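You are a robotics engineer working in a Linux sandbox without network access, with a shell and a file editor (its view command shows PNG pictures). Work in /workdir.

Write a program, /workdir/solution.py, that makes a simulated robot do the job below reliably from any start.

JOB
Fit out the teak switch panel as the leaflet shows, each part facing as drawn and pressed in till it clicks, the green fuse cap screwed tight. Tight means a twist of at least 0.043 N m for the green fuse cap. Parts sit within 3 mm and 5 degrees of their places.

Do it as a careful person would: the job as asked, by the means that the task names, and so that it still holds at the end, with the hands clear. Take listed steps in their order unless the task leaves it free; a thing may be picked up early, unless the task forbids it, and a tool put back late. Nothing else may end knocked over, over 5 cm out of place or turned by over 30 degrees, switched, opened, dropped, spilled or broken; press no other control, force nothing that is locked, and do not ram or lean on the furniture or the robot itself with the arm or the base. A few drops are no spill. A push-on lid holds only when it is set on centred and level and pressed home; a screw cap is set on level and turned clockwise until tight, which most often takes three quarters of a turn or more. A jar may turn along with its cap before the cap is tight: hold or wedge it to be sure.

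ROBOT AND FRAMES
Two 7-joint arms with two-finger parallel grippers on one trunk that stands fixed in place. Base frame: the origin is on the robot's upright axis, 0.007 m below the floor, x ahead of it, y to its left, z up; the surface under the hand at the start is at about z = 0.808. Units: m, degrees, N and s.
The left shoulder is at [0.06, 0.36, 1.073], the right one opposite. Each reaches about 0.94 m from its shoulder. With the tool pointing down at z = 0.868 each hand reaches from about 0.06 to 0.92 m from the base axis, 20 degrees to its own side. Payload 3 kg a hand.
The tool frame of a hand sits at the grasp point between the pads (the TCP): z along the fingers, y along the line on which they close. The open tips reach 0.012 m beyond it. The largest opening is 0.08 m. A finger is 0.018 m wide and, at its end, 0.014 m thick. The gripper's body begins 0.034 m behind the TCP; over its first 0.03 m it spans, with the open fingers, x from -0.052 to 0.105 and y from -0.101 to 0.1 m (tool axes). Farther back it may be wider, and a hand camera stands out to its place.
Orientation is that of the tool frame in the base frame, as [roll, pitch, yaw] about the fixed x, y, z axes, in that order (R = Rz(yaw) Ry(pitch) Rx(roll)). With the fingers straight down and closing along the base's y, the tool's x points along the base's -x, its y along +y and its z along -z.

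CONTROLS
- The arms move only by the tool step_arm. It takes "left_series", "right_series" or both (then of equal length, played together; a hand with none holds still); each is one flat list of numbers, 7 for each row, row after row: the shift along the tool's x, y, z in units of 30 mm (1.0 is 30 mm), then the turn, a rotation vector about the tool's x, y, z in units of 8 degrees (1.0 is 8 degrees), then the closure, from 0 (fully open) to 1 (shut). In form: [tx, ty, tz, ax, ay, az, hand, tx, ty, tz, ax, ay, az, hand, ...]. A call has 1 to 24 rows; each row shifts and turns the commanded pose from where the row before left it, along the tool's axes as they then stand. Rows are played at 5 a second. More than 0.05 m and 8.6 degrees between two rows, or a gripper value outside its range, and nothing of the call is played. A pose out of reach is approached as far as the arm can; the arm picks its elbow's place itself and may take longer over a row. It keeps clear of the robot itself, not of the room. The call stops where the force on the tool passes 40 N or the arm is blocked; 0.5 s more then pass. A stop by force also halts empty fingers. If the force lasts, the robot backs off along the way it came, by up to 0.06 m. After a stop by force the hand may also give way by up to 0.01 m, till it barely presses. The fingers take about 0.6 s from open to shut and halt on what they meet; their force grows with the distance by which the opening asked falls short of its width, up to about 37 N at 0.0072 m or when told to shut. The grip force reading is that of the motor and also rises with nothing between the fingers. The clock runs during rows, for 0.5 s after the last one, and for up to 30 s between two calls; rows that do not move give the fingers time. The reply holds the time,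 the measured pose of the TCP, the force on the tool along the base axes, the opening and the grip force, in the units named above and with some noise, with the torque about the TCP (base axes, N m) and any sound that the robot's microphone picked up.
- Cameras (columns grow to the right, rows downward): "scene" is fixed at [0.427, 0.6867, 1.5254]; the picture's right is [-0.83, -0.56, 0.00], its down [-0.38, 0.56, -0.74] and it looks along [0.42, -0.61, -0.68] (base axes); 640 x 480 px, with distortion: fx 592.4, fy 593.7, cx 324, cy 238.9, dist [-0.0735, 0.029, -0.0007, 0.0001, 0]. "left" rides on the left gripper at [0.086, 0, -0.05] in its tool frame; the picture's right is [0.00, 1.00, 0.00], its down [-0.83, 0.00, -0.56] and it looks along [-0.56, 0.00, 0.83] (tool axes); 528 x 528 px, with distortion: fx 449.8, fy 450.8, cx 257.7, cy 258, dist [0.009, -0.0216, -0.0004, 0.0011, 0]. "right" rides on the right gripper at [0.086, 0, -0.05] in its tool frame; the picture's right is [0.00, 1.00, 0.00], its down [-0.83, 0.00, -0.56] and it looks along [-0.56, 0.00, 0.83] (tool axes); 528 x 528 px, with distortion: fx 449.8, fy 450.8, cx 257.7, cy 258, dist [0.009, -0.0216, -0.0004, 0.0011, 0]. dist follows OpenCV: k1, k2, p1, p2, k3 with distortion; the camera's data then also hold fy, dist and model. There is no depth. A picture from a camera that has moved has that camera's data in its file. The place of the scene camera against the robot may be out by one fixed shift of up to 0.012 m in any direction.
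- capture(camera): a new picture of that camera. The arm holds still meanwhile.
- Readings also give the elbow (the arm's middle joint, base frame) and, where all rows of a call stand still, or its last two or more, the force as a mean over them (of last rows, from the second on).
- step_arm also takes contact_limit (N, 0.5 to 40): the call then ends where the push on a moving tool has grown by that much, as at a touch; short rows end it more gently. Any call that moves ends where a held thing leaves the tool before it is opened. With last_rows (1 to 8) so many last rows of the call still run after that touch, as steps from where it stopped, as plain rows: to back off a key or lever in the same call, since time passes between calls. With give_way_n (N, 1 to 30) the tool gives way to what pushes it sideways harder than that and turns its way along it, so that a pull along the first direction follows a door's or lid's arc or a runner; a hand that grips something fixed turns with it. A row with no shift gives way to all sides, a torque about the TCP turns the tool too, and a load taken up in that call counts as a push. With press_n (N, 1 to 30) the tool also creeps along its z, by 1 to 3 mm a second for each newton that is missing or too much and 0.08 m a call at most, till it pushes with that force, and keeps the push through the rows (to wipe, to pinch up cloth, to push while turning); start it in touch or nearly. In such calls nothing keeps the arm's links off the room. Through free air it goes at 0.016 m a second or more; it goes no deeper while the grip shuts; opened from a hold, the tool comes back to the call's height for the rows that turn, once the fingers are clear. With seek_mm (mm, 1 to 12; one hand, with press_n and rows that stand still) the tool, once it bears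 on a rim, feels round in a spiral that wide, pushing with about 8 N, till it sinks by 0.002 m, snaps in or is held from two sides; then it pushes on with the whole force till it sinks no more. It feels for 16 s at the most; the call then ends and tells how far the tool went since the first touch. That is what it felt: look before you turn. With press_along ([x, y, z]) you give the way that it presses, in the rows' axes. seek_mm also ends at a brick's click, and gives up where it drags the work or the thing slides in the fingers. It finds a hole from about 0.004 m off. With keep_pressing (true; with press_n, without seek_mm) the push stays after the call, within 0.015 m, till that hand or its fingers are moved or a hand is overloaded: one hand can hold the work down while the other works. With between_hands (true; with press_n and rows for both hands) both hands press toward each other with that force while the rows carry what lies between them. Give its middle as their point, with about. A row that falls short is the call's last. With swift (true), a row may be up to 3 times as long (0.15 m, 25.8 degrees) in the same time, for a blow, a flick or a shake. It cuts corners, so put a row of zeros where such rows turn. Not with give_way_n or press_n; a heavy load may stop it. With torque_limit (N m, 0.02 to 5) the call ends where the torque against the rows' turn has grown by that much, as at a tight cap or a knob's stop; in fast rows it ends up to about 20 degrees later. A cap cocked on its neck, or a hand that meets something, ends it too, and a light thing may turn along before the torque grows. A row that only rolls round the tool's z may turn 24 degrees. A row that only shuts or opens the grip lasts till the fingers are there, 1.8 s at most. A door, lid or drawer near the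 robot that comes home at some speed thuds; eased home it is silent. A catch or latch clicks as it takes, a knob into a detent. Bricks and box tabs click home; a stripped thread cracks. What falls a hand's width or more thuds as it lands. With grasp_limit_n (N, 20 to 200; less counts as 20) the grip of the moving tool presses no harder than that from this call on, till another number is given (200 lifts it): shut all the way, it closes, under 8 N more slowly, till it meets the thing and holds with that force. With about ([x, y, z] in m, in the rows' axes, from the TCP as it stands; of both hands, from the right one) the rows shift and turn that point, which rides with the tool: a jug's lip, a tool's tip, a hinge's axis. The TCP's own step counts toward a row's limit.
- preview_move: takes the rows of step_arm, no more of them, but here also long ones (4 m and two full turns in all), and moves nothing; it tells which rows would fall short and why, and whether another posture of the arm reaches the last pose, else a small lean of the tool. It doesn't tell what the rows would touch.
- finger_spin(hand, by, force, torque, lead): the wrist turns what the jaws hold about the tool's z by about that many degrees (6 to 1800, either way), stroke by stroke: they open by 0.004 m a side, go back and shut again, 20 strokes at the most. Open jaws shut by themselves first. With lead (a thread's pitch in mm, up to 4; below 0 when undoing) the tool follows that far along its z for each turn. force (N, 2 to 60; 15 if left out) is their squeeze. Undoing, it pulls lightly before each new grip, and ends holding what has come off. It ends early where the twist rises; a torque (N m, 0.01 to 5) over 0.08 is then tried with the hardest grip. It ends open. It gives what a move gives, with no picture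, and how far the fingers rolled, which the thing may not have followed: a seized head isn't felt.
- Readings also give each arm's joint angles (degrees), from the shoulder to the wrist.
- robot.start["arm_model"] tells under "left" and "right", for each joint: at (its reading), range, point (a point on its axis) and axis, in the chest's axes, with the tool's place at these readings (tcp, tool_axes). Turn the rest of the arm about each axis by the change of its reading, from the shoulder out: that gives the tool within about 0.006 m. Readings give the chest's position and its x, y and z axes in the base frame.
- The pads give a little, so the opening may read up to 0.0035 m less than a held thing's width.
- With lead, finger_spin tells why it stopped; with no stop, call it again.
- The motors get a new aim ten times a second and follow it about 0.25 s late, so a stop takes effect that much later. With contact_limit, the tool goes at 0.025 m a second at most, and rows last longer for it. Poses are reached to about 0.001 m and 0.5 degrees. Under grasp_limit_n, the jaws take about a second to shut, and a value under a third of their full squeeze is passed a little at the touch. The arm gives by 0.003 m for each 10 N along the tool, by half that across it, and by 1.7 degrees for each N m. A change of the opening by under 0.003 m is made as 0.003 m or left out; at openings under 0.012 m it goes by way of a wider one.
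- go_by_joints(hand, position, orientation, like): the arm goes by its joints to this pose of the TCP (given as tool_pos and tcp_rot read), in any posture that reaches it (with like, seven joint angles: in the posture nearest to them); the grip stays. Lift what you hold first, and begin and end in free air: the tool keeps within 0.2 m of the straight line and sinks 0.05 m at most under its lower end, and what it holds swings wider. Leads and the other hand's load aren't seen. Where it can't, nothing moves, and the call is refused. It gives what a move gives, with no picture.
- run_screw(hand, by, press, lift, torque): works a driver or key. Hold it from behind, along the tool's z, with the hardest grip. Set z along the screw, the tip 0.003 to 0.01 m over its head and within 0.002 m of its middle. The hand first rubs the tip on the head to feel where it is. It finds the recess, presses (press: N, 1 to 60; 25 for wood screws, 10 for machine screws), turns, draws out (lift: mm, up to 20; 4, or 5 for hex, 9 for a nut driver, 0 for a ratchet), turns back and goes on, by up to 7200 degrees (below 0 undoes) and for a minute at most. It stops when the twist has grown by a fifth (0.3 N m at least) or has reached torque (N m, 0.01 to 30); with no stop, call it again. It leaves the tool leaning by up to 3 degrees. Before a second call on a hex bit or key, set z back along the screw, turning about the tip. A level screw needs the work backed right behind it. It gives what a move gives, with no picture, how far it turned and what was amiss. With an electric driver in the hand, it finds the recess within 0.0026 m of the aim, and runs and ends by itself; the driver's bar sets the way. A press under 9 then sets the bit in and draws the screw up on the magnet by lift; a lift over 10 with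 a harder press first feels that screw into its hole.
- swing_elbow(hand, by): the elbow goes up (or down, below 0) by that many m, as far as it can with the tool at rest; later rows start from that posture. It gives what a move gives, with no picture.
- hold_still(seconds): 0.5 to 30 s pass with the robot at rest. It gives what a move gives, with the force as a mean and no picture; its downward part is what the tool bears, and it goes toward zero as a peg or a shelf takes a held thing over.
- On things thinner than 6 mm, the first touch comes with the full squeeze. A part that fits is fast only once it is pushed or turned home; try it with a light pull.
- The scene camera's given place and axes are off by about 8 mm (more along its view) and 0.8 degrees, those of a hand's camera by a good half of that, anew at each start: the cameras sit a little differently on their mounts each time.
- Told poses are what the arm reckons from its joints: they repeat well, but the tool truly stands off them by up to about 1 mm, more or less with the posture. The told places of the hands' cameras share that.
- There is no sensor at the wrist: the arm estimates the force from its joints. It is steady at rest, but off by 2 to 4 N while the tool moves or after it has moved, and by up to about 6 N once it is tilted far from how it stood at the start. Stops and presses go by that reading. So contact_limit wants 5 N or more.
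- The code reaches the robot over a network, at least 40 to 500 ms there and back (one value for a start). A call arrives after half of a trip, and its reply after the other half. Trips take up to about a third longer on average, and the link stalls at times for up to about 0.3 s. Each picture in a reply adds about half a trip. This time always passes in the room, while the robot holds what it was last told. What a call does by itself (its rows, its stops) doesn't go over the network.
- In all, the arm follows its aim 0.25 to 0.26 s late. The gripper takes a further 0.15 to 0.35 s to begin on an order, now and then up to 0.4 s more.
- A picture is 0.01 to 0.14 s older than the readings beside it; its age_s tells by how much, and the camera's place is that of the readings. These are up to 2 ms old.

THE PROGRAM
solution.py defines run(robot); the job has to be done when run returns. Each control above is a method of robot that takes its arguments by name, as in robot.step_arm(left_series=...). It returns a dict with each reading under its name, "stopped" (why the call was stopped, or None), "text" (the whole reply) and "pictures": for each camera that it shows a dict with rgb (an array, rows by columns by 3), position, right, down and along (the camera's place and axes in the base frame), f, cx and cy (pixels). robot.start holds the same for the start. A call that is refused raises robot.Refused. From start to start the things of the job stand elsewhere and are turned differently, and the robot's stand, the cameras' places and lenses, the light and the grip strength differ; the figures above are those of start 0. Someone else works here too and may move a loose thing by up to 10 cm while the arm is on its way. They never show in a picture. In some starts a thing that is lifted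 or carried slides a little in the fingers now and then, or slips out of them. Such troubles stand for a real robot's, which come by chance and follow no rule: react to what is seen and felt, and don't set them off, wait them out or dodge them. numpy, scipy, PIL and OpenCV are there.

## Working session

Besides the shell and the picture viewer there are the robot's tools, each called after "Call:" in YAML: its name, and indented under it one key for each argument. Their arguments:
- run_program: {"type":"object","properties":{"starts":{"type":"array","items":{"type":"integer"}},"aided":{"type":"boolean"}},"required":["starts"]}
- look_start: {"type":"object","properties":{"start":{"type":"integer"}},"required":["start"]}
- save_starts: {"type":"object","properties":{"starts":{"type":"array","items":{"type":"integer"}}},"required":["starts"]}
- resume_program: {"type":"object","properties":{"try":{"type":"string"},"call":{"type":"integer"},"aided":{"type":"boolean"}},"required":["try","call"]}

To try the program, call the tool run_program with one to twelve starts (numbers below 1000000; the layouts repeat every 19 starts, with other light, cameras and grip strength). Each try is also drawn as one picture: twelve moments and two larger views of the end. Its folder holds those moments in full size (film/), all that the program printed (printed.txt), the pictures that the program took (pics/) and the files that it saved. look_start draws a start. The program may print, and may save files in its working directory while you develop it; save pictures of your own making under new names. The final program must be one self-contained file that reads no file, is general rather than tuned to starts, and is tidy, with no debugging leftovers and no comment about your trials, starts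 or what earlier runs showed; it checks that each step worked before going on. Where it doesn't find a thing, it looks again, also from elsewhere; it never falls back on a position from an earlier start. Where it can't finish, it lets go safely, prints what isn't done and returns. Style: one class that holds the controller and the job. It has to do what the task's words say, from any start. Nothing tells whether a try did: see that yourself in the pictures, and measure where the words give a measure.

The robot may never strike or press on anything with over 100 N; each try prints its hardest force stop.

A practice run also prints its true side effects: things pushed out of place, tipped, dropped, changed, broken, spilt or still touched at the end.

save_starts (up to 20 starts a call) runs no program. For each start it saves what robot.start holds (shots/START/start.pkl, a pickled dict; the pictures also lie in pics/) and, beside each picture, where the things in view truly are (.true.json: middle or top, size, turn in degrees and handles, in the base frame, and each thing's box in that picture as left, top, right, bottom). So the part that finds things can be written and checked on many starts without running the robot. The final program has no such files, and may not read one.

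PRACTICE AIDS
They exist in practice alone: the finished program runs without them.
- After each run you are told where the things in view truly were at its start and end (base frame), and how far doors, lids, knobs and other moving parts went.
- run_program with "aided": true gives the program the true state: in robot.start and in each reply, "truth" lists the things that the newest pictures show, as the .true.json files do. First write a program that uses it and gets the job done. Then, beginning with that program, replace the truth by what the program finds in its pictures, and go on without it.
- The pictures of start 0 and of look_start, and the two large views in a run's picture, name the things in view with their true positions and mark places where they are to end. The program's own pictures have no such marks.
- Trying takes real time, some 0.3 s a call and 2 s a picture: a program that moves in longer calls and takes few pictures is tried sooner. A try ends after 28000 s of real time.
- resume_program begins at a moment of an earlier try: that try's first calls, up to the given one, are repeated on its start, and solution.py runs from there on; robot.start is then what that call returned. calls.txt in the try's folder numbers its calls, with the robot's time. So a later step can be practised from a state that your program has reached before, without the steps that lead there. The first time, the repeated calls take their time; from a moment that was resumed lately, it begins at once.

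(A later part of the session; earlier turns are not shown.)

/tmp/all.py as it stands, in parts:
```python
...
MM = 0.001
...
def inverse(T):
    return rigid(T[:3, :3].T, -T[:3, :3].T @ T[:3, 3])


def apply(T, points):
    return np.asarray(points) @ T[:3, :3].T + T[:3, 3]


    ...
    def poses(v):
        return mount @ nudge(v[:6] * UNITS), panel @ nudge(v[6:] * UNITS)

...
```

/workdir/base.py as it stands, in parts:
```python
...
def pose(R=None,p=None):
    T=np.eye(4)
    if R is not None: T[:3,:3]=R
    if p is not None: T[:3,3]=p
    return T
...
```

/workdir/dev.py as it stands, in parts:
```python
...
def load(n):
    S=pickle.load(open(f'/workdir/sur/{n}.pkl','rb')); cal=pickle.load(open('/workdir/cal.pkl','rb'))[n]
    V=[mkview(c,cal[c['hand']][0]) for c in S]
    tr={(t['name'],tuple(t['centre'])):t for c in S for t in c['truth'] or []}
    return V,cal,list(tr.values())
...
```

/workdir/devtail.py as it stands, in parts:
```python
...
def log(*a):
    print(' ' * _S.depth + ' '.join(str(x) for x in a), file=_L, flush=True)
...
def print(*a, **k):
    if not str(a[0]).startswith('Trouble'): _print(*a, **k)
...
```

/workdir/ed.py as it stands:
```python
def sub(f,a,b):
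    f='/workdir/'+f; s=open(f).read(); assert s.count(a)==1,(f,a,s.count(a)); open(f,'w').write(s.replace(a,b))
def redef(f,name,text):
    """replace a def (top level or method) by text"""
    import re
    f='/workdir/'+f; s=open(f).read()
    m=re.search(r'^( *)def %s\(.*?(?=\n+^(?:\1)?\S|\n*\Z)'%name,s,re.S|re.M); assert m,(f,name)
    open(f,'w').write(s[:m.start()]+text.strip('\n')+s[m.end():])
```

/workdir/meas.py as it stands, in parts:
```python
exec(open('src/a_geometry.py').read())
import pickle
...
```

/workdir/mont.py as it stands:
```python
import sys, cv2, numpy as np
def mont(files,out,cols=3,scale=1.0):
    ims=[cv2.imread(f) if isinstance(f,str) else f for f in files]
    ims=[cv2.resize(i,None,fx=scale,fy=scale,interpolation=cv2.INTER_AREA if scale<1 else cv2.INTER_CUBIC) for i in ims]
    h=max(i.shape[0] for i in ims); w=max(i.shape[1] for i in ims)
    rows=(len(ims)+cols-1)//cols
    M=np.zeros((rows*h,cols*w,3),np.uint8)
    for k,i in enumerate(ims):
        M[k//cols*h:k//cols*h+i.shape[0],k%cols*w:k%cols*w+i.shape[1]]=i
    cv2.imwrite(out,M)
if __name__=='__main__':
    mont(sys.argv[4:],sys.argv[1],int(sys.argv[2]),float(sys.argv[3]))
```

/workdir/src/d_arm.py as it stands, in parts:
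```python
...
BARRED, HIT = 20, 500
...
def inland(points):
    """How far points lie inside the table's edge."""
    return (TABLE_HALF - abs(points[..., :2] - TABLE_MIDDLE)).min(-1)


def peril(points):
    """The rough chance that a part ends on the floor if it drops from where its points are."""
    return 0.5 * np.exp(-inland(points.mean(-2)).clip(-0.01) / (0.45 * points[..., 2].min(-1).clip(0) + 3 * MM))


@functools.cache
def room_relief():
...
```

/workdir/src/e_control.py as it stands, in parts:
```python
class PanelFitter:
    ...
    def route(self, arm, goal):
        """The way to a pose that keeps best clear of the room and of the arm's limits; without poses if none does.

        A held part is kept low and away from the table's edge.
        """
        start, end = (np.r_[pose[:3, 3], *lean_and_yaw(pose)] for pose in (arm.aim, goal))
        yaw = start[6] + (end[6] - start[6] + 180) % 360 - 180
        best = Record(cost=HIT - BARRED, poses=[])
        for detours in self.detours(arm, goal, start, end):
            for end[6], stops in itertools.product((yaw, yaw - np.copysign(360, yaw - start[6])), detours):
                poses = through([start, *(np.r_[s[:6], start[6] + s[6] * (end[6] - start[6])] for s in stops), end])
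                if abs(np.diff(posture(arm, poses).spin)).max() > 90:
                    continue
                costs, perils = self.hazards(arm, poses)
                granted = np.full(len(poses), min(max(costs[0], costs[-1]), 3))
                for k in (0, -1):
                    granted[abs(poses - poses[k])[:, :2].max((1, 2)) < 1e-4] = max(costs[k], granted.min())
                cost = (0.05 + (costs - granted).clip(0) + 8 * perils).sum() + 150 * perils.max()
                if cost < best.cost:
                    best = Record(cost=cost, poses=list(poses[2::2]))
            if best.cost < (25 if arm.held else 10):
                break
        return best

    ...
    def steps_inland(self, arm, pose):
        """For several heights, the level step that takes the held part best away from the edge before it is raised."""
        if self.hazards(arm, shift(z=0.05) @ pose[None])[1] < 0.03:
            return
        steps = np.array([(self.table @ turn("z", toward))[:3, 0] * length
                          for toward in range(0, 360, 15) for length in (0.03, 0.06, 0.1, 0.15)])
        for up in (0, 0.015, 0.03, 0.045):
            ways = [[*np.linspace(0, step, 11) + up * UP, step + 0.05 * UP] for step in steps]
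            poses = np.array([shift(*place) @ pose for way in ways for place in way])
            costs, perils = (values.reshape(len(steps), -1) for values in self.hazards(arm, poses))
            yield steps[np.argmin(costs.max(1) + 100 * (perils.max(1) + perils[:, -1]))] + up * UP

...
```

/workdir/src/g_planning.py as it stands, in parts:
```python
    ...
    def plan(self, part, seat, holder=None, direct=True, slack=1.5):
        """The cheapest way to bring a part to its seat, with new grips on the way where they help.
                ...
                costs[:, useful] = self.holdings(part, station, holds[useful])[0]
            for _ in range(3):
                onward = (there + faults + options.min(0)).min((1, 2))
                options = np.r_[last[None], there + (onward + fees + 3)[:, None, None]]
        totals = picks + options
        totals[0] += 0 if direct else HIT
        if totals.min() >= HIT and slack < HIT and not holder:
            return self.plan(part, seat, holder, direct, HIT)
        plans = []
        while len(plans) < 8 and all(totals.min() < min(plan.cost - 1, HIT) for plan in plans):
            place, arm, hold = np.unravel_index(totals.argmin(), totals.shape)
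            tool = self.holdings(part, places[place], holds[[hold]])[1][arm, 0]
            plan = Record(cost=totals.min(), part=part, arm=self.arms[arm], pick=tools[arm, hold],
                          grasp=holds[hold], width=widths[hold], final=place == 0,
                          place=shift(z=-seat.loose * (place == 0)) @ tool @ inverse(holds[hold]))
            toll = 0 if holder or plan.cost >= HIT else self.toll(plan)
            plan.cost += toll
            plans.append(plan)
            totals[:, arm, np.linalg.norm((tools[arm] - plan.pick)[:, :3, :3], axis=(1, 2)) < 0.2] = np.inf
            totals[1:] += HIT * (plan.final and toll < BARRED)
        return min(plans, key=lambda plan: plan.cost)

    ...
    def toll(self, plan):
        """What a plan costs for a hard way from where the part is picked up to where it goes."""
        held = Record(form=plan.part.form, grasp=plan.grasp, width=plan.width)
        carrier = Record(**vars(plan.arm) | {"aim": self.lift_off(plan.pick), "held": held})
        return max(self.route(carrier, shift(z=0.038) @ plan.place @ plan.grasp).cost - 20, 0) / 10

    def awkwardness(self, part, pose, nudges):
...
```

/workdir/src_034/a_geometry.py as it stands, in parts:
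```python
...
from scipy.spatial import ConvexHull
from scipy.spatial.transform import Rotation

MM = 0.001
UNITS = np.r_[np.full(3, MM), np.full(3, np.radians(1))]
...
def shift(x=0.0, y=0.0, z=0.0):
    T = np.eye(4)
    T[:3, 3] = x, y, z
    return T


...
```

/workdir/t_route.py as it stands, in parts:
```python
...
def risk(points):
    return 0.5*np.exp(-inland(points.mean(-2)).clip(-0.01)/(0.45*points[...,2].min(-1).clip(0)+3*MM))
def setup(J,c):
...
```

Call:
run_program:
  starts: [61,63,64,66,70,71,72,74,77,78]

```text
start 61: the program ran to its end; ended at 2530 s after 1256 calls; force stops 0; side effects: none; picture: runs/043_start61/film.png
truly, at the start (base frame, m): pilot lamp module middle [0.76, -0.244, 0.806], turned -56.0 degrees; fuse holder module middle [0.801, -0.402, 0.806], turned 0.0 degrees; white switch module middle [0.638, 0.115, 0.806], turned 152.0 degrees; white switch module middle [0.747, 0.202, 0.806], turned -100.0 degrees; white switch module middle [0.688, 0.266, 0.806], turned -176.0 degrees; white switch module middle [0.961, 0.292, 0.806], turned 70.0 degrees; fan regulator module middle [0.738, 0.133, 0.817], turned -169.0 degrees; red main switch module middle [0.682, -0.238, 0.814], turned 171.0 degrees; grey blank module middle [0.616, 0.23, 0.806], turned -112.0 degrees; white switch module middle [0.612, -0.392, 0.806], turned -121.0 degrees; socket module middle [0.697, -0.32, 0.812], turned 150.0 degrees; white switch module middle [0.605, -0.311, 0.806], turned 23.0 degrees; blue bell push module middle [0.652, 0.172, 0.814], turned -96.0 degrees; blue cover frame middle [0.91, 0.185, 0.801], turned -8.0 degrees; blue cover frame middle [0.851, -0.331, 0.801], turned -6.0 degrees; green fuse cap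 middle [0.815, -0.339, 0.805], turned 178.0 degrees
truly, at the end (base frame, m): pilot lamp module middle [0.766, 0.021, 0.837], turned 83.0 degrees; fuse holder module middle [0.763, -0.002, 0.837], turned 83.0 degrees; white switch module middle [0.752, -0.094, 0.839], turned -97.0 degrees; white switch module middle [0.757, -0.048, 0.839], turned -97.0 degrees; white switch module middle [0.76, -0.025, 0.838], turned -96.0 degrees; white switch module middle [0.665, -0.107, 0.839], turned -97.0 degrees; fan regulator module middle [0.748, -0.128, 0.841], turned -97.0 degrees; red main switch module middle [0.68, 0.019, 0.838], turned -97.0 degrees; grey blank module middle [0.676, -0.015, 0.836], turned -96.0 degrees; white switch module middle [0.673, -0.038, 0.839], turned -97.0 degrees; socket module middle [0.669, -0.072, 0.836], turned -97.0 degrees; white switch module middle [0.755, -0.071, 0.839], turned -97.0 degrees; blue bell push module middle [0.663, -0.129, 0.838], turned -97.0 degrees; blue cover frame middle [0.672, -0.049, 0.847], turned 83.0 degrees; blue cover frame middle [0.756, -0.059, 0.847], turned -97.0 degrees; green fuse cap middle [0.762, -0.002, 0.857], turned -46.0 degrees
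!! carry #149 the fuse holder has left the fingers
!! carry #436 the switch has left the fingers
!! carry #547 the regulator has left the fingers
All parts have clicked home and the fuse cap is tight.
fitted 18 calls 1256 cpu 598

start 63: the program ran to its end; ended at 1958 s after 935 calls; force stops 0; side effects: none; picture: runs/043_start63/film.png
truly, at the start (base frame, m): pilot lamp module middle [0.653, -0.411, 0.817], turned 46.0 degrees; fuse holder module middle [0.952, -0.412, 0.817], turned -101.0 degrees; white switch module middle [0.617, 0.039, 0.816], turned 102.0 degrees; white switch module middle [0.655, 0.145, 0.817], turned -48.0 degrees; white switch module middle [0.865, 0.303, 0.817], turned 101.0 degrees; white switch module middle [0.715, 0.313, 0.817], turned 5.0 degrees; fan regulator module middle [0.729, 0.145, 0.827], turned -86.0 degrees; red main switch module middle [0.712, -0.228, 0.824], turned -84.0 degrees; grey blank module middle [0.718, 0.219, 0.817], turned -10.0 degrees; white switch module middle [0.618, -0.191, 0.816], turned -163.0 degrees; socket module middle [0.711, -0.321, 0.822], turned -91.0 degrees; white switch module middle [0.818, -0.245, 0.817], turned 98.0 degrees; blue bell push module middle [0.641, 0.274, 0.817], turned -116.0 degrees; blue cover frame middle [0.907, 0.215, 0.811], turned 10.0 degrees; blue cover frame middle [0.905, -0.317, 0.811], turned 0.0 degrees; green fuse cap middle [0.88, -0.405, 0.815], turned -77.0 degrees
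truly, at the end (base frame, m): pilot lamp module middle [0.788, 0.023, 0.848], turned -90.0 degrees; fuse holder module middle [0.788, 0.0, 0.847], turned -90.0 degrees; white switch module middle [0.788, -0.069, 0.849], turned -90.0 degrees; white switch module middle [0.788, -0.023, 0.848], turned -90.0 degrees; white switch module middle [0.788, -0.092, 0.849], turned -90.0 degrees; white switch module middle [0.788, -0.046, 0.848], turned -90.0 degrees; fan regulator module middle [0.787, -0.127, 0.851], turned -90.0 degrees; red main switch module middle [0.703, 0.012, 0.848], turned -90.0 degrees; grey blank module middle [0.703, -0.023, 0.847], turned 90.0 degrees; white switch module middle [0.703, -0.046, 0.849], turned -90.0 degrees; socket module middle [0.703, -0.08, 0.846], turned -90.0 degrees; white switch module middle [0.702, -0.115, 0.849], turned -90.0 degrees; blue bell push module middle [0.703, -0.138, 0.848], turned 90.0 degrees; blue cover frame middle [0.703, -0.057, 0.857], turned -90.0 degrees; blue cover frame middle [0.788, -0.058, 0.857], turned 90.0 degrees; green fuse cap middle [0.788, 0.0, 0.867], turned -41.0 degrees
All parts have clicked home and the fuse cap is tight.
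fitted 18 calls 935 cpu 406

start 64: the program ran to its end; ended at 2410 s after 1207 calls; force stops 0; side effects: none; picture: runs/043_start64/film.png
truly, at the start (base frame, m): pilot lamp module middle [0.629, -0.25, 0.813], turned -93.0 degrees; fuse holder module middle [0.664, -0.328, 0.813], turned 5.0 degrees; white switch module middle [0.768, 0.24, 0.813], turned 68.0 degrees; white switch module middle [0.654, 0.225, 0.813], turned 102.0 degrees; white switch module middle [0.671, 0.288, 0.813], turned -14.0 degrees; white switch module middle [0.934, 0.233, 0.813], turned 137.0 degrees; fan regulator module middle [0.771, 0.077, 0.824], turned -96.0 degrees; red main switch module middle [0.821, -0.439, 0.821], turned 103.0 degrees; grey blank module middle [0.832, 0.236, 0.813], turned -95.0 degrees; white switch module middle [0.58, -0.174, 0.814], turned 86.0 degrees; socket module middle [0.734, -0.262, 0.819], turned -87.0 degrees; white switch module middle [0.585, -0.428, 0.821], turned -88.0 degrees; blue bell push module middle [0.661, 0.098, 0.813], turned -135.0 degrees; blue cover frame middle [0.903, 0.155, 0.808], turned -6.0 degrees; blue cover frame middle [0.848, -0.362, 0.808], turned -6.0 degrees; green fuse cap middle [0.6, -0.35, 0.812], turned 175.0 degrees
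truly, at the end (base frame, m): pilot lamp module middle [0.766, -0.012, 0.845], turned -96.0 degrees; fuse holder module middle [0.764, -0.035, 0.844], turned -97.0 degrees; white switch module middle [0.754, -0.127, 0.846], turned -97.0 degrees; white switch module middle [0.759, -0.081, 0.845], turned -96.0 degrees; white switch module middle [0.756, -0.104, 0.846], turned -96.0 degrees; white switch module middle [0.674, -0.072, 0.846], turned -96.0 degrees; fan regulator module middle [0.75, -0.161, 0.848], turned -96.0 degrees; red main switch module middle [0.68, -0.015, 0.845], turned -96.0 degrees; grey blank module middle [0.677, -0.049, 0.844], turned 84.0 degrees; white switch module middle [0.667, -0.14, 0.846], turned -96.0 degrees; socket module middle [0.67, -0.106, 0.843], turned -96.0 degrees; white switch module middle [0.761, -0.058, 0.846], turned -96.0 degrees; blue bell push module middle [0.664, -0.163, 0.845], turned 84.0 degrees; blue cover frame middle [0.673, -0.083, 0.854], turned -96.0 degrees; blue cover frame middle [0.757, -0.092, 0.854], turned -96.0 degrees; green fuse cap middle [0.763, -0.035, 0.864], turned -34.0 degrees
!! carry #483 the blank has left the fingers
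!! carry #538 the blank does not go to its place in this grip
!! carry #597 the blank does not go to its place in this grip
!! carry #1005 the socket guard has left the fingers
All parts have clicked home and the fuse cap is tight.
fitted 18 calls 1207 cpu 441

start 66: the program ran to its end; ended at 2596 s after 1149 calls; force stops 0; side effects: none; picture: runs/043_start66/film.png
truly, at the start (base frame, m): fuse holder module middle [0.699, -0.327, 0.819], turned 83.0 degrees; white switch module middle [0.687, 0.166, 0.819], turned 93.0 degrees; white switch module middle [0.701, 0.303, 0.819], turned -137.0 degrees; white switch module middle [0.715, 0.382, 0.819], turned 90.0 degrees; white switch module middle [0.939, 0.369, 0.819], turned -52.0 degrees; fan regulator module middle [0.796, 0.181, 0.83], turned -126.0 degrees; red main switch module middle [0.793, -0.161, 0.827], turned -105.0 degrees; grey blank module middle [0.792, 0.36, 0.819], turned 120.0 degrees; white switch module middle [0.711, -0.248, 0.827], turned -65.0 degrees; socket module middle [0.798, -0.246, 0.825], turned -169.0 degrees; white switch module middle [0.868, -0.155, 0.819], turned -161.0 degrees; blue bell push module middle [0.695, 0.229, 0.819], turned -83.0 degrees; blue cover frame middle [0.931, 0.28, 0.813], turned 3.0 degrees; blue cover frame middle [0.96, -0.239, 0.813], turned 3.0 degrees; green fuse cap middle [0.733, -0.378, 0.817], turned -162.0 degrees; black regulator knob middle [0.762, 0.242, 0.816], turned 167.0 degrees
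truly, at the end (base frame, m): pilot lamp module middle [0.822, 0.092, 0.851], turned 93.0 degrees; fuse holder module middle [0.823, 0.069, 0.85], turned 93.0 degrees; white switch module middle [0.741, 0.019, 0.851], turned -87.0 degrees; white switch module middle [0.826, 0.023, 0.851], turned -87.0 degrees; white switch module middle [0.827, 0.0, 0.851], turned -87.0 degrees; white switch module middle [0.828, -0.023, 0.851], turned -87.0 degrees; fan regulator module middle [0.83, -0.057, 0.854], turned -87.0 degrees; red main switch module middle [0.738, 0.076, 0.851], turned -87.0 degrees; grey blank module middle [0.74, 0.042, 0.849], turned 93.0 degrees; white switch module middle [0.825, 0.046, 0.851], turned -87.0 degrees; socket module middle [0.743, -0.016, 0.849], turned -87.0 degrees; white switch module middle [0.745, -0.05, 0.852], turned -87.0 degrees; blue bell push module middle [0.746, -0.073, 0.85], turned 93.0 degrees; blue cover frame middle [0.826, 0.012, 0.859], turned -87.0 degrees; blue cover frame middle [0.741, 0.007, 0.859], turned 93.0 degrees; green fuse cap middle [0.822, 0.069, 0.871], turned -92.0 degrees
!! carry #137 the socket is no longer where it was
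All parts have clicked home and the fuse cap is tight.
fitted 18 calls 1149 cpu 442

start 70: the program ran to its end; ended at 1883 s after 970 calls; force stops 0; side effects: none; picture: runs/043_start70/film.png
truly, at the start (base frame, m): pilot lamp module middle [0.669, -0.265, 0.819], turned 63.0 degrees; fuse holder module middle [0.888, -0.47, 0.819], turned -54.0 degrees; white switch module middle [0.656, 0.058, 0.827], turned -97.0 degrees; white switch module middle [0.718, 0.211, 0.819], turned -130.0 degrees; white switch module middle [0.65, 0.144, 0.819], turned 59.0 degrees; white switch module middle [0.924, 0.218, 0.819], turned 116.0 degrees; fan regulator module middle [0.735, 0.113, 0.83], turned -104.0 degrees; red main switch module middle [0.783, -0.285, 0.827], turned -19.0 degrees; grey blank module middle [0.828, 0.231, 0.819], turned -148.0 degrees; white switch module middle [0.573, -0.301, 0.819], turned 173.0 degrees; socket module middle [0.699, -0.353, 0.825], turned -106.0 degrees; blue bell push module middle [0.801, 0.061, 0.819], turned 122.0 degrees; blue cover frame middle [0.891, 0.146, 0.813], turned -6.0 degrees; blue cover frame middle [0.849, -0.378, 0.813], turned -6.0 degrees; green fuse cap middle [0.769, -0.377, 0.817], turned -23.0 degrees; black regulator knob middle [0.749, 0.269, 0.816], turned -156.0 degrees
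truly, at the end (base frame, m): pilot lamp module middle [0.766, -0.028, 0.85], turned -96.0 degrees; fuse holder module middle [0.764, -0.051, 0.849], turned -96.0 degrees; white switch module middle [0.762, -0.074, 0.851], turned -96.0 degrees; white switch module middle [0.754, -0.143, 0.851], turned -96.0 degrees; white switch module middle [0.756, -0.12, 0.852], turned -96.0 degrees; white switch module middle [0.668, -0.157, 0.851], turned -96.0 degrees; fan regulator module middle [0.751, -0.177, 0.854], turned -96.0 degrees; red main switch module middle [0.681, -0.031, 0.851], turned -96.0 degrees; grey blank module middle [0.677, -0.065, 0.849], turned -96.0 degrees; white switch module middle [0.759, -0.097, 0.851], turned -96.0 degrees; socket module middle [0.671, -0.123, 0.849], turned -96.0 degrees; white switch module middle [0.674, -0.088, 0.851], turned -95.0 degrees; blue bell push module middle [0.665, -0.18, 0.85], turned -96.0 degrees; blue cover frame middle [0.673, -0.1, 0.859], turned -96.0 degrees; blue cover frame middle [0.758, -0.109, 0.859], turned -96.0 degrees; green fuse cap middle [0.764, -0.052, 0.87], turned -9.0 degrees
truly, parts that move: left store cupboard door turns from 0 (shut) to 108 (open) degrees: 0 at the start, 0 to 0 on the way, 0 at the end
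!! carry #596 the switch has left the fingers
All parts have clicked home and the fuse cap is tight.
fitted 18 calls 970 cpu 326

start 71: the program ran to its end; ended at 2098 s after 985 calls; force stops 0; side effects: none; picture: runs/043_start71/film.png
truly, at the start (base frame, m): pilot lamp module middle [0.664, -0.142, 0.812], turned 172.0 degrees; fuse holder module middle [0.596, -0.277, 0.812], turned -149.0 degrees; white switch module middle [0.661, 0.307, 0.812], turned -112.0 degrees; white switch module middle [0.847, 0.381, 0.812], turned -125.0 degrees; white switch module middle [0.753, 0.328, 0.812], turned 150.0 degrees; white switch module middle [0.687, 0.39, 0.812], turned 135.0 degrees; fan regulator module middle [0.731, 0.261, 0.822], turned -97.0 degrees; red main switch module middle [0.719, -0.137, 0.819], turned -96.0 degrees; grey blank module middle [0.962, 0.369, 0.812], turned -8.0 degrees; white switch module middle [0.602, -0.162, 0.812], turned 132.0 degrees; socket module middle [0.713, -0.223, 0.818], turned -89.0 degrees; white switch module middle [0.828, -0.325, 0.812], turned 85.0 degrees; blue bell push module middle [0.776, 0.41, 0.812], turned -2.0 degrees; blue cover frame middle [0.908, 0.291, 0.806], turned -5.0 degrees; blue cover frame middle [0.867, -0.227, 0.806], turned -5.0 degrees; green fuse cap middle [0.801, -0.12, 0.81], turned 64.0 degrees
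truly, at the end (base frame, m): pilot lamp module middle [0.774, 0.12, 0.843], turned 86.0 degrees; fuse holder module middle [0.773, 0.097, 0.842], turned 86.0 degrees; white switch module middle [0.771, 0.075, 0.844], turned -94.0 degrees; white switch module middle [0.766, 0.006, 0.843], turned -94.0 degrees; white switch module middle [0.685, 0.058, 0.844], turned -94.0 degrees; white switch module middle [0.769, 0.052, 0.844], turned -94.0 degrees; fan regulator module middle [0.763, -0.029, 0.846], turned -94.0 degrees; red main switch module middle [0.689, 0.115, 0.843], turned -94.0 degrees; grey blank module middle [0.686, 0.081, 0.842], turned -94.0 degrees; white switch module middle [0.768, 0.029, 0.843], turned -94.0 degrees; socket module middle [0.682, 0.024, 0.842], turned -94.0 degrees; white switch module middle [0.679, -0.011, 0.844], turned -94.0 degrees; blue bell push module middle [0.677, -0.034, 0.843], turned 86.0 degrees; blue cover frame middle [0.683, 0.047, 0.852], turned 86.0 degrees; blue cover frame middle [0.768, 0.04, 0.852], turned 86.0 degrees; green fuse cap middle [0.772, 0.098, 0.863], turned -61.0 degrees
All parts have clicked home and the fuse cap is tight.
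fitted 18 calls 985 cpu 384

start 72: the program ran to its end; ended at 2571 s after 1210 calls; force stops 2, the hardest at 72 N; side effects: none; picture: runs/043_start72/film.png
truly, at the start (base frame, m): pilot lamp module middle [0.613, -0.18, 0.808], turned -70.0 degrees; fuse holder module middle [0.921, -0.357, 0.808], turned -50.0 degrees; white switch module middle [0.689, 0.186, 0.815], turned -119.0 degrees; white switch module middle [0.601, 0.227, 0.808], turned 49.0 degrees; white switch module middle [0.932, 0.314, 0.808], turned 47.0 degrees; white switch module middle [0.783, 0.325, 0.808], turned -160.0 degrees; fan regulator module middle [0.762, 0.167, 0.818], turned -15.0 degrees; red main switch module middle [0.762, -0.198, 0.815], turned -52.0 degrees; grey blank module middle [0.855, 0.333, 0.808], turned -4.0 degrees; white switch module middle [0.624, -0.278, 0.808], turned -130.0 degrees; socket module middle [0.696, -0.28, 0.814], turned -82.0 degrees; white switch module middle [0.57, -0.354, 0.807], turned -163.0 degrees; blue bell push module middle [0.713, 0.269, 0.808], turned 28.0 degrees; blue cover frame middle [0.88, 0.239, 0.802], turned -2.0 degrees; blue cover frame middle [0.864, -0.281, 0.802], turned -2.0 degrees; green fuse cap middle [0.807, -0.366, 0.806], turned -27.0 degrees
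truly, at the end (base frame, m): pilot lamp module middle [0.756, 0.061, 0.839], turned -92.0 degrees; fuse holder module middle [0.755, 0.038, 0.839], turned -92.0 degrees; white switch module middle [0.754, 0.015, 0.84], turned -92.0 degrees; white switch module middle [0.754, -0.008, 0.84], turned -92.0 degrees; white switch module middle [0.666, -0.074, 0.84], turned -92.0 degrees; white switch module middle [0.753, -0.031, 0.84], turned -92.0 degrees; fan regulator module middle [0.751, -0.088, 0.842], turned -92.0 degrees; red main switch module middle [0.67, 0.052, 0.839], turned -92.0 degrees; grey blank module middle [0.669, 0.018, 0.838], turned 88.0 degrees; white switch module middle [0.669, -0.005, 0.839], turned -92.0 degrees; socket module middle [0.668, -0.04, 0.838], turned -92.0 degrees; white switch module middle [0.752, -0.054, 0.84], turned -92.0 degrees; blue bell push module middle [0.666, -0.097, 0.839], turned 88.0 degrees; blue cover frame middle [0.668, -0.017, 0.848], turned 88.0 degrees; blue cover frame middle [0.753, -0.019, 0.848], turned 88.0 degrees; green fuse cap middle [0.754, 0.039, 0.859], turned -63.0 degrees
!! review #166 the fuse holder is no longer where it was
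!! pick #219 the fingers met something over the fuse holder
!! check_hold #273 the fuse holder has left the fingers
!! review #323 the fuse holder is no longer where it was
All parts have clicked home and the fuse cap is tight.
fitted 18 calls 1210 cpu 512

start 74: the program ran to its end; ended at 1850 s after 961 calls; force stops 0; side effects: none; picture: runs/043_start74/film.png
truly, at the start (base frame, m): pilot lamp module middle [0.593, -0.133, 0.816], turned 44.0 degrees; fuse holder module middle [0.579, 0.023, 0.816], turned -173.0 degrees; white switch module middle [0.668, 0.22, 0.824], turned -111.0 degrees; white switch module middle [0.639, 0.282, 0.816], turned 79.0 degrees; white switch module middle [0.817, 0.221, 0.816], turned -57.0 degrees; white switch module middle [0.748, 0.38, 0.816], turned 85.0 degrees; fan regulator module middle [0.737, 0.222, 0.827], turned -98.0 degrees; red main switch module middle [0.733, -0.127, 0.824], turned 15.0 degrees; grey blank module middle [0.872, 0.403, 0.816], turned 58.0 degrees; white switch module middle [0.632, -0.211, 0.816], turned 116.0 degrees; socket module middle [0.661, -0.146, 0.822], turned 81.0 degrees; white switch module middle [0.577, -0.311, 0.816], turned 80.0 degrees; blue bell push module middle [0.725, 0.293, 0.816], turned -15.0 degrees; blue cover frame middle [0.896, 0.293, 0.81], turned -6.0 degrees; blue cover frame middle [0.825, -0.229, 0.81], turned -2.0 degrees; green fuse cap middle [0.633, -0.315, 0.814], turned 180.0 degrees
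truly, at the end (base frame, m): pilot lamp module middle [0.759, 0.124, 0.847], turned 84.0 degrees; fuse holder module middle [0.756, 0.101, 0.846], turned 85.0 degrees; white switch module middle [0.754, 0.078, 0.848], turned -95.0 degrees; white switch module middle [0.747, 0.009, 0.849], turned -96.0 degrees; white switch module middle [0.667, 0.063, 0.848], turned -96.0 degrees; white switch module middle [0.75, 0.032, 0.848], turned -96.0 degrees; fan regulator module middle [0.744, -0.025, 0.851], turned -96.0 degrees; red main switch module middle [0.673, 0.12, 0.848], turned -96.0 degrees; grey blank module middle [0.67, 0.086, 0.846], turned -96.0 degrees; white switch module middle [0.752, 0.055, 0.848], turned -95.0 degrees; socket module middle [0.664, 0.029, 0.846], turned -96.0 degrees; white switch module middle [0.661, -0.005, 0.849], turned -96.0 degrees; blue bell push module middle [0.659, -0.028, 0.847], turned -95.0 degrees; blue cover frame middle [0.666, 0.052, 0.856], turned 85.0 degrees; blue cover frame middle [0.751, 0.044, 0.856], turned 84.0 degrees; green fuse cap middle [0.756, 0.101, 0.867], turned -54.0 degrees
!! check_hold #130 the fuse holder is not made out in the fingers
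All parts have clicked home and the fuse cap is tight.
fitted 18 calls 961 cpu 363

start 77: the program ran to its end; ended at 2854 s after 1391 calls; force stops 0; side effects: sb switch1 on the floor; picture: runs/043_start77/film.png
truly, at the start (base frame, m): pilot lamp module middle [0.747, -0.145, 0.809], turned 178.0 degrees; fuse holder module middle [0.632, -0.357, 0.809], turned 84.0 degrees; white switch module middle [0.595, 0.315, 0.809], turned -6.0 degrees; white switch module middle [0.823, 0.405, 0.809], turned -86.0 degrees; white switch module middle [0.893, 0.381, 0.809], turned 99.0 degrees; white switch module middle [0.753, 0.372, 0.809], turned 68.0 degrees; fan regulator module middle [0.677, 0.253, 0.819], turned -54.0 degrees; red main switch module middle [0.638, -0.288, 0.816], turned 139.0 degrees; grey blank module middle [0.754, 0.192, 0.809], turned -2.0 degrees; white switch module middle [0.614, -0.226, 0.809], turned -86.0 degrees; socket module middle [0.727, -0.21, 0.815], turned 94.0 degrees; white switch module middle [0.609, -0.174, 0.809], turned 129.0 degrees; blue bell push module middle [0.681, 0.369, 0.809], turned -82.0 degrees; blue cover frame middle [0.859, 0.29, 0.803], turned 2.0 degrees; blue cover frame middle [0.88, -0.23, 0.803], turned 2.0 degrees; green fuse cap middle [0.676, -0.153, 0.807], turned -72.0 degrees
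truly, at the end (base frame, m): pilot lamp module middle [0.748, 0.103, 0.84], turned 92.0 degrees; fuse holder module middle [0.748, 0.08, 0.839], turned -88.0 degrees; white switch module middle [0.502, 0.728, 0.009], turned 29.0 degrees; white switch module middle [0.752, -0.012, 0.841], turned -88.0 degrees; white switch module middle [0.665, 0.031, 0.841], turned -88.0 degrees; white switch module middle [0.751, 0.011, 0.84], turned -88.0 degrees; fan regulator module middle [0.753, -0.046, 0.843], turned -88.0 degrees; red main switch module middle [0.663, 0.088, 0.84], turned -88.0 degrees; grey blank module middle [0.665, 0.054, 0.839], turned -88.0 degrees; white switch module middle [0.75, 0.034, 0.841], turned -88.0 degrees; socket module middle [0.667, -0.004, 0.839], turned -88.0 degrees; white switch module middle [0.75, 0.057, 0.841], turned -88.0 degrees; blue bell push module middle [0.681, 0.369, 0.809], turned -82.0 degrees; blue cover frame middle [0.859, 0.29, 0.803], turned 2.0 degrees; blue cover frame middle [0.88, -0.23, 0.803], turned 2.0 degrees; green fuse cap middle [0.676, -0.153, 0.807], turned -72.0 degrees
!! carry #205 the switch has left the fingers
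!! bring #741 no switch is in sight
!! bring #825 no switch is in sight
!! bring #910 no switch is in sight
!! bring #993 no switch is in sight
!! rake #1083 the switch cannot be taken hold of
!! rake #1128 the switch cannot be taken hold of
!! rake #1172 the switch cannot be taken hold of
!! rake #1214 the switch cannot be taken hold of
!! rake #1257 the switch cannot be taken hold of
!! rake #1299 the switch cannot be taken hold of
!! rake #1343 the switch cannot be taken hold of
!! rake #1387 the switch cannot be taken hold of
!! fill #1387 the switch could not be fitted
Stopping: the switch could not be fitted. Left to fit: switch, bell push, cover frame, cover frame, socket guard, knob, fuse cap.
fitted 11 calls 1391 cpu 926

start 78: the program ran to its end; ended at 2103 s after 1080 calls; force stops 0; side effects: none; picture: runs/043_start78/film.png
truly, at the start (base frame, m): pilot lamp module middle [0.803, -0.385, 0.81], turned -47.0 degrees; fuse holder module middle [0.609, -0.35, 0.81], turned 18.0 degrees; white switch module middle [0.598, 0.146, 0.81], turned 64.0 degrees; white switch module middle [0.8, 0.139, 0.81], turned 20.0 degrees; white switch module middle [0.595, 0.206, 0.81], turned -109.0 degrees; white switch module middle [0.735, 0.16, 0.81], turned -176.0 degrees; fan regulator module middle [0.729, 0.227, 0.821], turned -9.0 degrees; red main switch module middle [0.876, -0.389, 0.818], turned -153.0 degrees; grey blank module middle [0.83, 0.32, 0.81], turned -52.0 degrees; white switch module middle [0.677, -0.191, 0.818], turned -121.0 degrees; socket module middle [0.704, -0.266, 0.816], turned -110.0 degrees; white switch module middle [0.564, -0.205, 0.81], turned -178.0 degrees; blue bell push module middle [0.661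, 0.165, 0.81], turned 80.0 degrees; blue cover frame middle [0.877, 0.238, 0.804], turned -6.0 degrees; blue cover frame middle [0.85, -0.298, 0.804], turned -3.0 degrees; green fuse cap middle [0.857, -0.286, 0.808], turned -172.0 degrees
truly, at the end (base frame, m): pilot lamp module middle [0.751, 0.047, 0.841], turned -94.0 degrees; fuse holder module middle [0.75, 0.024, 0.84], turned 87.0 degrees; white switch module middle [0.744, -0.067, 0.842], turned -94.0 degrees; white switch module middle [0.659, -0.086, 0.843], turned -93.0 degrees; white switch module middle [0.746, -0.044, 0.842], turned -93.0 degrees; white switch module middle [0.662, -0.017, 0.843], turned -93.0 degrees; fan regulator module middle [0.742, -0.102, 0.845], turned -93.0 degrees; red main switch module middle [0.666, 0.041, 0.842], turned -93.0 degrees; grey blank module middle [0.664, 0.006, 0.84], turned -93.0 degrees; white switch module middle [0.749, 0.001, 0.842], turned -93.0 degrees; socket module middle [0.66, -0.051, 0.84], turned -93.0 degrees; white switch module middle [0.748, -0.022, 0.842], turned -93.0 degrees; blue bell push module middle [0.657, -0.109, 0.842], turned -93.0 degrees; blue cover frame middle [0.662, -0.028, 0.85], turned -93.0 degrees; blue cover frame middle [0.746, -0.033, 0.85], turned -93.0 degrees; green fuse cap middle [0.75, 0.024, 0.861], turned -79.0 degrees
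!! carry #438 the main switch has left the fingers
!! carry #580 the switch has left the fingers
All parts have clicked home and the fuse cap is tight.
fitted 18 calls 1080 cpu 423
```

```bash
cd /workdir; grep -B6 -A4 '!! carry #205' runs/043_start77/log.txt | cut -c1-260; echo; awk '/== seat 1 /,/== seat 2 /' runs/043_start72/log.txt | grep -v swing_elbow | cut -c1-250 | head -60
```

```text
  pick #192 right switch [-105.4  298.2   11.3] cost 4.1 w 45/54 54v > 30 final tcp [-0.  -3.8 12.1]
   #196 swing_elbow r [ 86.  84. -59.  53.   6.  44.  81.] [ 75.  72. -30.  52. -33.  47.  95.] moved 0.4 
   review #197 switch [ 0.5 -0.2 -0.9 -0.2 -0.2 -3. ] sup 0.66 col 0.91 
   #200  r CL [578.4 316.9 813.5] F [ 0.7 -2.7  1.7] op 54.0 
   hold #203 [-0.  -0.2  0.  -0.2  0.   0.1] sup 0.48 op 44.2 
   #205  r  [612.6 286.3 870.4] F [ 1.  -1.5  0.8] op 0.0 stopped in row 6 (right hand): the held thing left the tool; the commanded pose is now the measured one
  !! carry #205 the switch has left the fingers
  #206  r  [612.4 286.1 912.1] F [ 1.2 -1.7  1.6] op 0.0 heard: thud
  #242 swing_elbow l [ 31.  29. -34.  93.  18.  62.  -3.] [ 24.  27. -25.  93.  13.  61.   0.] moved 1.1 
  #246 swing_elbow l [ 40.  14. -33. 115.   9.  47.  63.] [ 40.  14. -33. 115.   9.  47.  63.] moved 0.1 
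  #271 swing_elbow l [ 44.  26. -31. 109.  11.  28.  62.] [ 36.  24. -22. 109.   3.  28.  68.] moved 0.2 

== seat 1 fuse holder #152 cpu 62
   review #156 fuse holder [0.1 0.  0.1 0.  0.  0.1] sup 0.61 col 0.64 
   #159  r CL [ 922.3 -357.1  834.6] F [-1.  -1.5  1.3] op 0.0 TOUCH22
   #161  r {'press_n': 5} [ 882.2 -356.8  834.2] F [ 2.3 -0.8  3.8] op 0.0 
  pick #162 right fuse holder [ 177.5 -329.2   11.5] cost 11.4 w 45/54 14v > 15v [ -69.7 -187.7   11. ] tcp [0. 8. 1.]
   !! review #166 the fuse holder is no longer where it was
 survey: missing {}  #210 cpu 107
  pick #210 right fuse holder [ 178.9 -330.8   11.1] cost 12.2 w 45/54 14 > 15 [ -71.2 -186.2   11. ] tcp [-0. -8.  1.]
   review #215 fuse holder [-0.7  0.2 -0.2 -0.5 -0.1  0. ] sup 0.62 col 0.71 
   #218  r CL [ 879.7 -351.7  825.7] F [-0.2 -0.3  1. ] op 53.5 TOUCH10
  !! pick #219 the fingers met something over the fuse holder
 survey: missing {} fuse cap 132,-353,9 up-0.0 r2.07 #262 cpu 147
  pick #262 right fuse holder [ 178.9 -330.6   11.2] cost 18.7 w 45/66 29v > 55 final tcp [ 0.  13.8 10.9]
   review #267 fuse holder [-0.2 -0.1  0.  -0.1  0.   0.2] sup 0.63 col 0.54 
   #270  r CL [ 869.5 -353.7  823.5] F [ 0.2 -1.2  1.3] op 65.5 
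   #271  r  [ 869.6 -353.1  824.3] F [ 0.7 -1.4  2.6] op 44.2 stopped in row 1 (right hand): the force on the tool passed its limit at 40 N (the readings are from after the stop); the commanded pose is now the measured one
   !! check_hold #273 the fuse holder has left the fingers
 survey: missing {} fuse hol 183,-333,11 up0.1 r1.96 #319 cpu 192
  pick #319 right fuse holder [ 182.7 -332.7   11.4] cost 16.2 w 38/54 23v > 25v [-77.  285.5  11. ] tcp [  0.    9.6 -13.6]
   !! review #323 the fuse holder is no longer where it was
 survey: missing {}  #365 cpu 236
  pick #365 right fuse holder [ 182.7 -332.7   11.3] cost 15.1 w 45/54 13v > 15v [ -71.2 -186.2   11. ] tcp [0. 8. 1.]
   review #369 fuse holder [ 0.   0.  -0.  -0.   0.1  0. ] sup 0.69 col 0.78 
   #372  r CL [ 883.5 -356.8  816.1] F [ 1.1 -1.1  2.7] op 54.0 
   hold #375 [ 0.8  0.2 -1.   0.2 -0.9  0.3] sup 0.60 op 44.5 
   hold #380 [-0.  0. -0.  0.  0. -0.] sup 0.63 op 44.5 
   put #380 [ -71.2 -186.2   11. ] up 0.1 14v
    #381  r CL [ 633.9 -200.3  816.1] F [-1.4 -0.3  3. ] op 44.5 
  pick #383 right fuse holder [ -71.  -185.8   11.9] cost 3.5 w 45/54 30v > 55 final tcp [ 0.   7.7 10.9]
   review #387 fuse holder [-0.3  0.4 -0.4 -0.6  0.1  0.7] sup 0.74 col 0.85 
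   #391  r CL [ 633.8 -211.2  816.6] F [-0.7  0.5  1.3] op 53.5 
   hold #394 [ 0.8 -0.5 -0.8  0.1  0.  -0.1] sup 0.76 op 44.2 
   hold #399 [ 0.   0.1 -0.   0.   0.  -0. ] sup 0.58 op 44.2 
   sight panel [0.82, 0.09, -0.18, -0.0, 0.06, -0.13] sup 0.27
   insert #399 55
    #400  r CL [754.8  30.6 877.8] F [-2.1  0.   2. ] op 44.2 
    steer #406 [754.8  31.1 877.7] [-0.02, 0.07, 0.35, 0.28, 0.18, -0.07]
    #407  r CL [755.   31.  867.6] F [-2.4 -2.1  2.6] op 44.2 TOUCH16
   MISS
   hold #412 [-0. -0. -0. -0.  0.  0.] sup 0.68 op 44.2 
   sight panel [0.93, 0.15, -0.56, -0.03, 0.04, -0.17] sup 0.26
   insert #412 55
    #413  r CL [754.6  30.7 876.5] F [ 0.  -2.4  3.9] op 44.2 
    steer #419 [755.   31.2 877.3] [-0.3, -0.3, -0.13, -0.17, 0.44, -0.01]
    #420  r CL [754.8  31.2 867.6] F [-0.3 -2.4  4.3] op 44.2 TOUCH15
    #422  r {'press_n': 8, 'seek_mm': 3} [754.8  31.  861.3] F [ 0.3 -2.5  4.7] op 44.2 the right tool went since the first touch: [0.0, -0.0001, -0.0055] stopped in row 3 (right hand): it sank and bears again, or is held from two sides; the commande
 press #424
  sight panel [0.83, 0.11, 0.2, -0.15, 0.05, -0.14] sup 0.47
  seated #429 [ 1.3  0.8  9.5  0.7 -0.6  0.1]
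  #431  r CL [757.6  39.8 875.2] F [-0.8 -1.6  0.9] op 0.0 TOUCH13
  #433  r  [757.6  39.6 875.1] F [-1.7 -1.7  7.7] op 0.0 
  #434  r  [757.2  39.5 874.2] F [-1.4 -2.9 10.7] op 0.0 
  #435  r  [757.5  39.3 873.2] F [-4.4 -3.2 14. ] op 0.0 
  #436  r  [756.5  39.2 868.9] F [-1.7 -1.9 12.6] op 0.0 heard: snap
== seat 2 switch #437 cpu 251
```

```bash
cd /workdir && cat > t_scatter.py <<'E'
from dev import *
import re
for f in sorted(glob.glob('runs/0[2-9][0-9]_*/log.txt')):
    if int(f[5:8])<22 or int(f[5:8]) in (30,31): continue
    L=open(f).read().split('\n'); d=f[:-8]
    for i,l in enumerate(L):
        m=re.search(r'#(\d+)  (\w) .*?\[(.*?)\].*held thing left the tool',l)
        if not m: continue
        V=[v for v in sorted(glob.glob(d+'/v*.pkl')) if int(v[-8:-4])<int(m[1])]
        if not V: continue
        v=pickle.load(open(V[-1],'rb')); st=v['state']
        if 'table' not in st: continue
        B=inverse(st['table']); T=B@v['view']['tool']; p=apply(B,np.array(m[3].split(),float)*MM)/MM
        nm=re.search(r'the (.*) has left',L[i+1]); s=next((x for x in L[i:] if 'survey:' in x),'')
        e=nm and re.search(nm[1][:8]+r' (-?\d+),(-?\d+),(-?\d+)',s)
        q=np.array(e.groups(),float) if e else np.full(3,np.nan)
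        print(d[5:].replace('start',''),m[1],(nm and nm[1][:8]),'from',(T[:3,3]/MM).round(),'z',T[:2,2].round(1),'stop',p.round(),'lands',q[:2],'off',(q-p)[:2].round())
E
python t_scatter.py
```

```text
022_2 162 fuse hol from [   4. -302.   50.] z [-0.   0.6] stop [   7. -271.  100.] lands [  28. -346.] off [ 21. -75.]
022_2 722 None from [ 30. 195.  57.] z [-0.1 -0. ] stop [-109. -576.  287.] lands [nan nan] off [nan nan]
022_5 91 pilot la from [-101. -196.   55.] z [-0.1  0.5] stop [ -94. -183.  125.] lands [nan nan] off [nan nan]
027_0 502 main swi from [  10. -216.   76.] z [-0. -0.] stop [  10. -217.   61.] lands [   9. -210.] off [-1.  7.]
027_15 640 switch from [202. 349.  50.] z [ 0.6 -0.5] stop [140. 270.  55.] lands [162. 277.] off [22.  7.]
027_15 718 switch from [ -72. -288.   52.] z [0.  0.4] stop [  34. -220.   97.] lands [  37. -218.] off [3. 2.]
029_21 344 switch from [-74. 312.  50.] z [0.1 0.1] stop [-74. 312.  53.] lands [-64. 315.] off [10.  3.]
029_21 524 blank from [ 97. 367.  49.] z [ 0.5 -0.5] stop [ 93. 220. 120.] lands [155. 233.] off [62. 13.]
029_21 939 bell pus from [-45. 280.  48.] z [0.3 0.4] stop [-41. 277. 101.] lands [ 20. 271.] off [61. -6.]
029_22 1044 cover fr from [  51. -226.   44.] z [ 0.1 -0.1] stop [  51. -226.   98.] lands [  58. -224.] off [7. 2.]
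029_24 439 main swi from [  -9. -184.   60.] z [-0. -0.] stop [-29. -39. 101.] lands [-24. -68.] off [  5. -29.]
029_36 794 socket g from [ 148. -344.   53.] z [-0.   0.2] stop [ 135. -323.   99.] lands [  71. -295.] off [-64.  28.]
032_39 150 fuse hol from [ -91. -382.   49.] z [-0.  -0.1] stop [  34. -220.   70.] lands [ 107. -195.] off [73. 25.]
043_61 149 fuse hol from [ 109. -328.   53.] z [-0.1 -0. ] stop [ -91. -178.   55.] lands [ -84. -163.] off [ 7. 15.]
043_61 436 switch from [ -83. -299.   51.] z [ 0.4 -0.3] stop [ -53. -282.   67.] lands [-108. -289.] off [-55.  -7.]
043_61 547 regulato from [ -7. 191.  60.] z [0.3 0.1] stop [ -4. 176. 125.] lands [-42. 245.] off [-38.  69.]
043_64 483 blank from [ 83. 347.  38.] z [ 0.  -0.7] stop [ 80. 326.  59.] lands [ 76. 384.] off [-4. 58.]
043_64 1005 socket g from [ 204. -264.   54.] z [0.5 0.4] stop [  55. -233.   66.] lands [  43. -280.] off [-12. -47.]
043_70 596 switch from [159. 339.  44.] z [0.4 0.2] stop [-44. 290.  51.] lands [-52. 280.] off [ -8. -10.]
043_77 205 switch from [-117.  300.   28.] z [ 0.8 -0.2] stop [-84. 268.  72.] lands [nan nan] off [nan nan]
043_78 438 main swi from [ 186. -335.   62.] z [ 0.2 -0.4] stop [ 186. -335.  178.] lands [ 256. -319.] off [70. 16.]
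043_78 580 switch from [ 33. 194.  53.] z [-0.2 -0. ] stop [ 26. 241.  55.] lands [ 38. 253.] off [12. 12.]
```

```bash
cd /workdir && head -22 src/a_geometry.py | grep -n import; python - <<'E'
from ed import *
redef('src/d_arm.py','peril','''
def peril(points):
    """The rough chance that a part bounces off the table if it drops from where its points are."""
    scatter = 0.002 + 0.045 * np.tanh(points[..., 2].min(-1).clip(0) / 0.055)
    return ndtr(-inland(points.mean(-2)) / scatter)
''')
sub('src/a_geometry.py','from scipy.spatial.transform import Rotation\n','from scipy.spatial.transform import Rotation\nfrom scipy.special import ndtr\n')
sub('src/e_control.py','best = Record(cost=HIT - BARRED, poses=[])','best = Record(cost=HIT - BARRED, peril=0, poses=[])')
sub('src/e_control.py','best = Record(cost=cost, poses=list(poses[2::2]))','best = Record(cost=cost, peril=perils.max(), poses=list(poses[2::2]))')
sub('src/e_control.py','''                cost = (0.05 + (costs - granted).clip(0) + 8 * perils).sum() + 150 * perils.max()
''','''                cost = (0.05 + (costs - granted).clip(0) + 8 * perils).sum() + 200 * perils.max()
                if arm.held:
                    cost += (poses[:, 2, 3] - self.table[2, 3]).sum()
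''')
sub('src/e_control.py','pose[None])[1] < 0.03:','pose[None])[1] < 0.01:')
sub('src/e_control.py','(25 if arm.held else 10)','(18 if arm.held else 10)')
sub('src/g_planning.py','''        return max(self.route(carrier, shift(z=0.038) @ plan.place @ plan.grasp).cost - 20, 0) / 10
''','''        way = self.route(carrier, shift(z=0.038) @ plan.place @ plan.grasp)
        return max(way.cost - 20, 0) / 10 + 70 * max(way.peril - 0.02, 0)
''')
sub('src/g_planning.py','''        plans = []
        while len(plans) < 8 and''','''        plans, at_edge = [], inland(apply(inverse(self.table), part.pose[:3, 3])) < 0.055
        while len(plans) < 12 and''')
sub('src/g_planning.py','(plan.final and toll < BARRED)','(plan.final and toll < BARRED and not at_edge)')
s=open('t_route.py').read()
s=s.replace("    return 0.5*np.exp(-inland(points.mean(-2)).clip(-0.01)/(0.45*points[...,2].min(-1).clip(0)+3*MM))","    return peril(points)").replace('[:28]','[:16]')
open('t_route.py','w').write(s)
E
python t_view.py 043_72:166 043_72:215 043_72:267 043_72:273 043_72:323 043_74:130; cat t_view.py
```

```text
8:import functools
9:import itertools
10:from collections import Counter
11:from types import SimpleNamespace as Record
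13:import cv2
14:import numpy as np
15:from scipy.ndimage import maximum_filter
16:from scipy.optimize import least_squares, linear_sum_assignment
17:from scipy.spatial import ConvexHull
18:from scipy.spatial.transform import Rotation
"""t_view.py run:call ...  -> /tmp/a.png with everything the program believed"""
from dev import *
ims=[]
for a in sys.argv[1:]:
    run,call=a.split(':'); run=run.replace('_','_start') if 'start' not in run else run
    J,arm,v=reload(run,int(call))
    th=J.things(J.leaflet)+([(arm.held.form,v.tool@inverse(arm.held.grasp))] if arm.held else [])
    im=draw(v,[])
    for t in th: draw(v,[t],im,[o for o in th if o is not t])
    im=flip(im); cv2.putText(im,a,(3,20),0,.6,(0,255,255),2); ims.append(im)
mont(ims,'/tmp/a.png',min(4,len(ims)),.8 if len(ims)>3 else 1)
```

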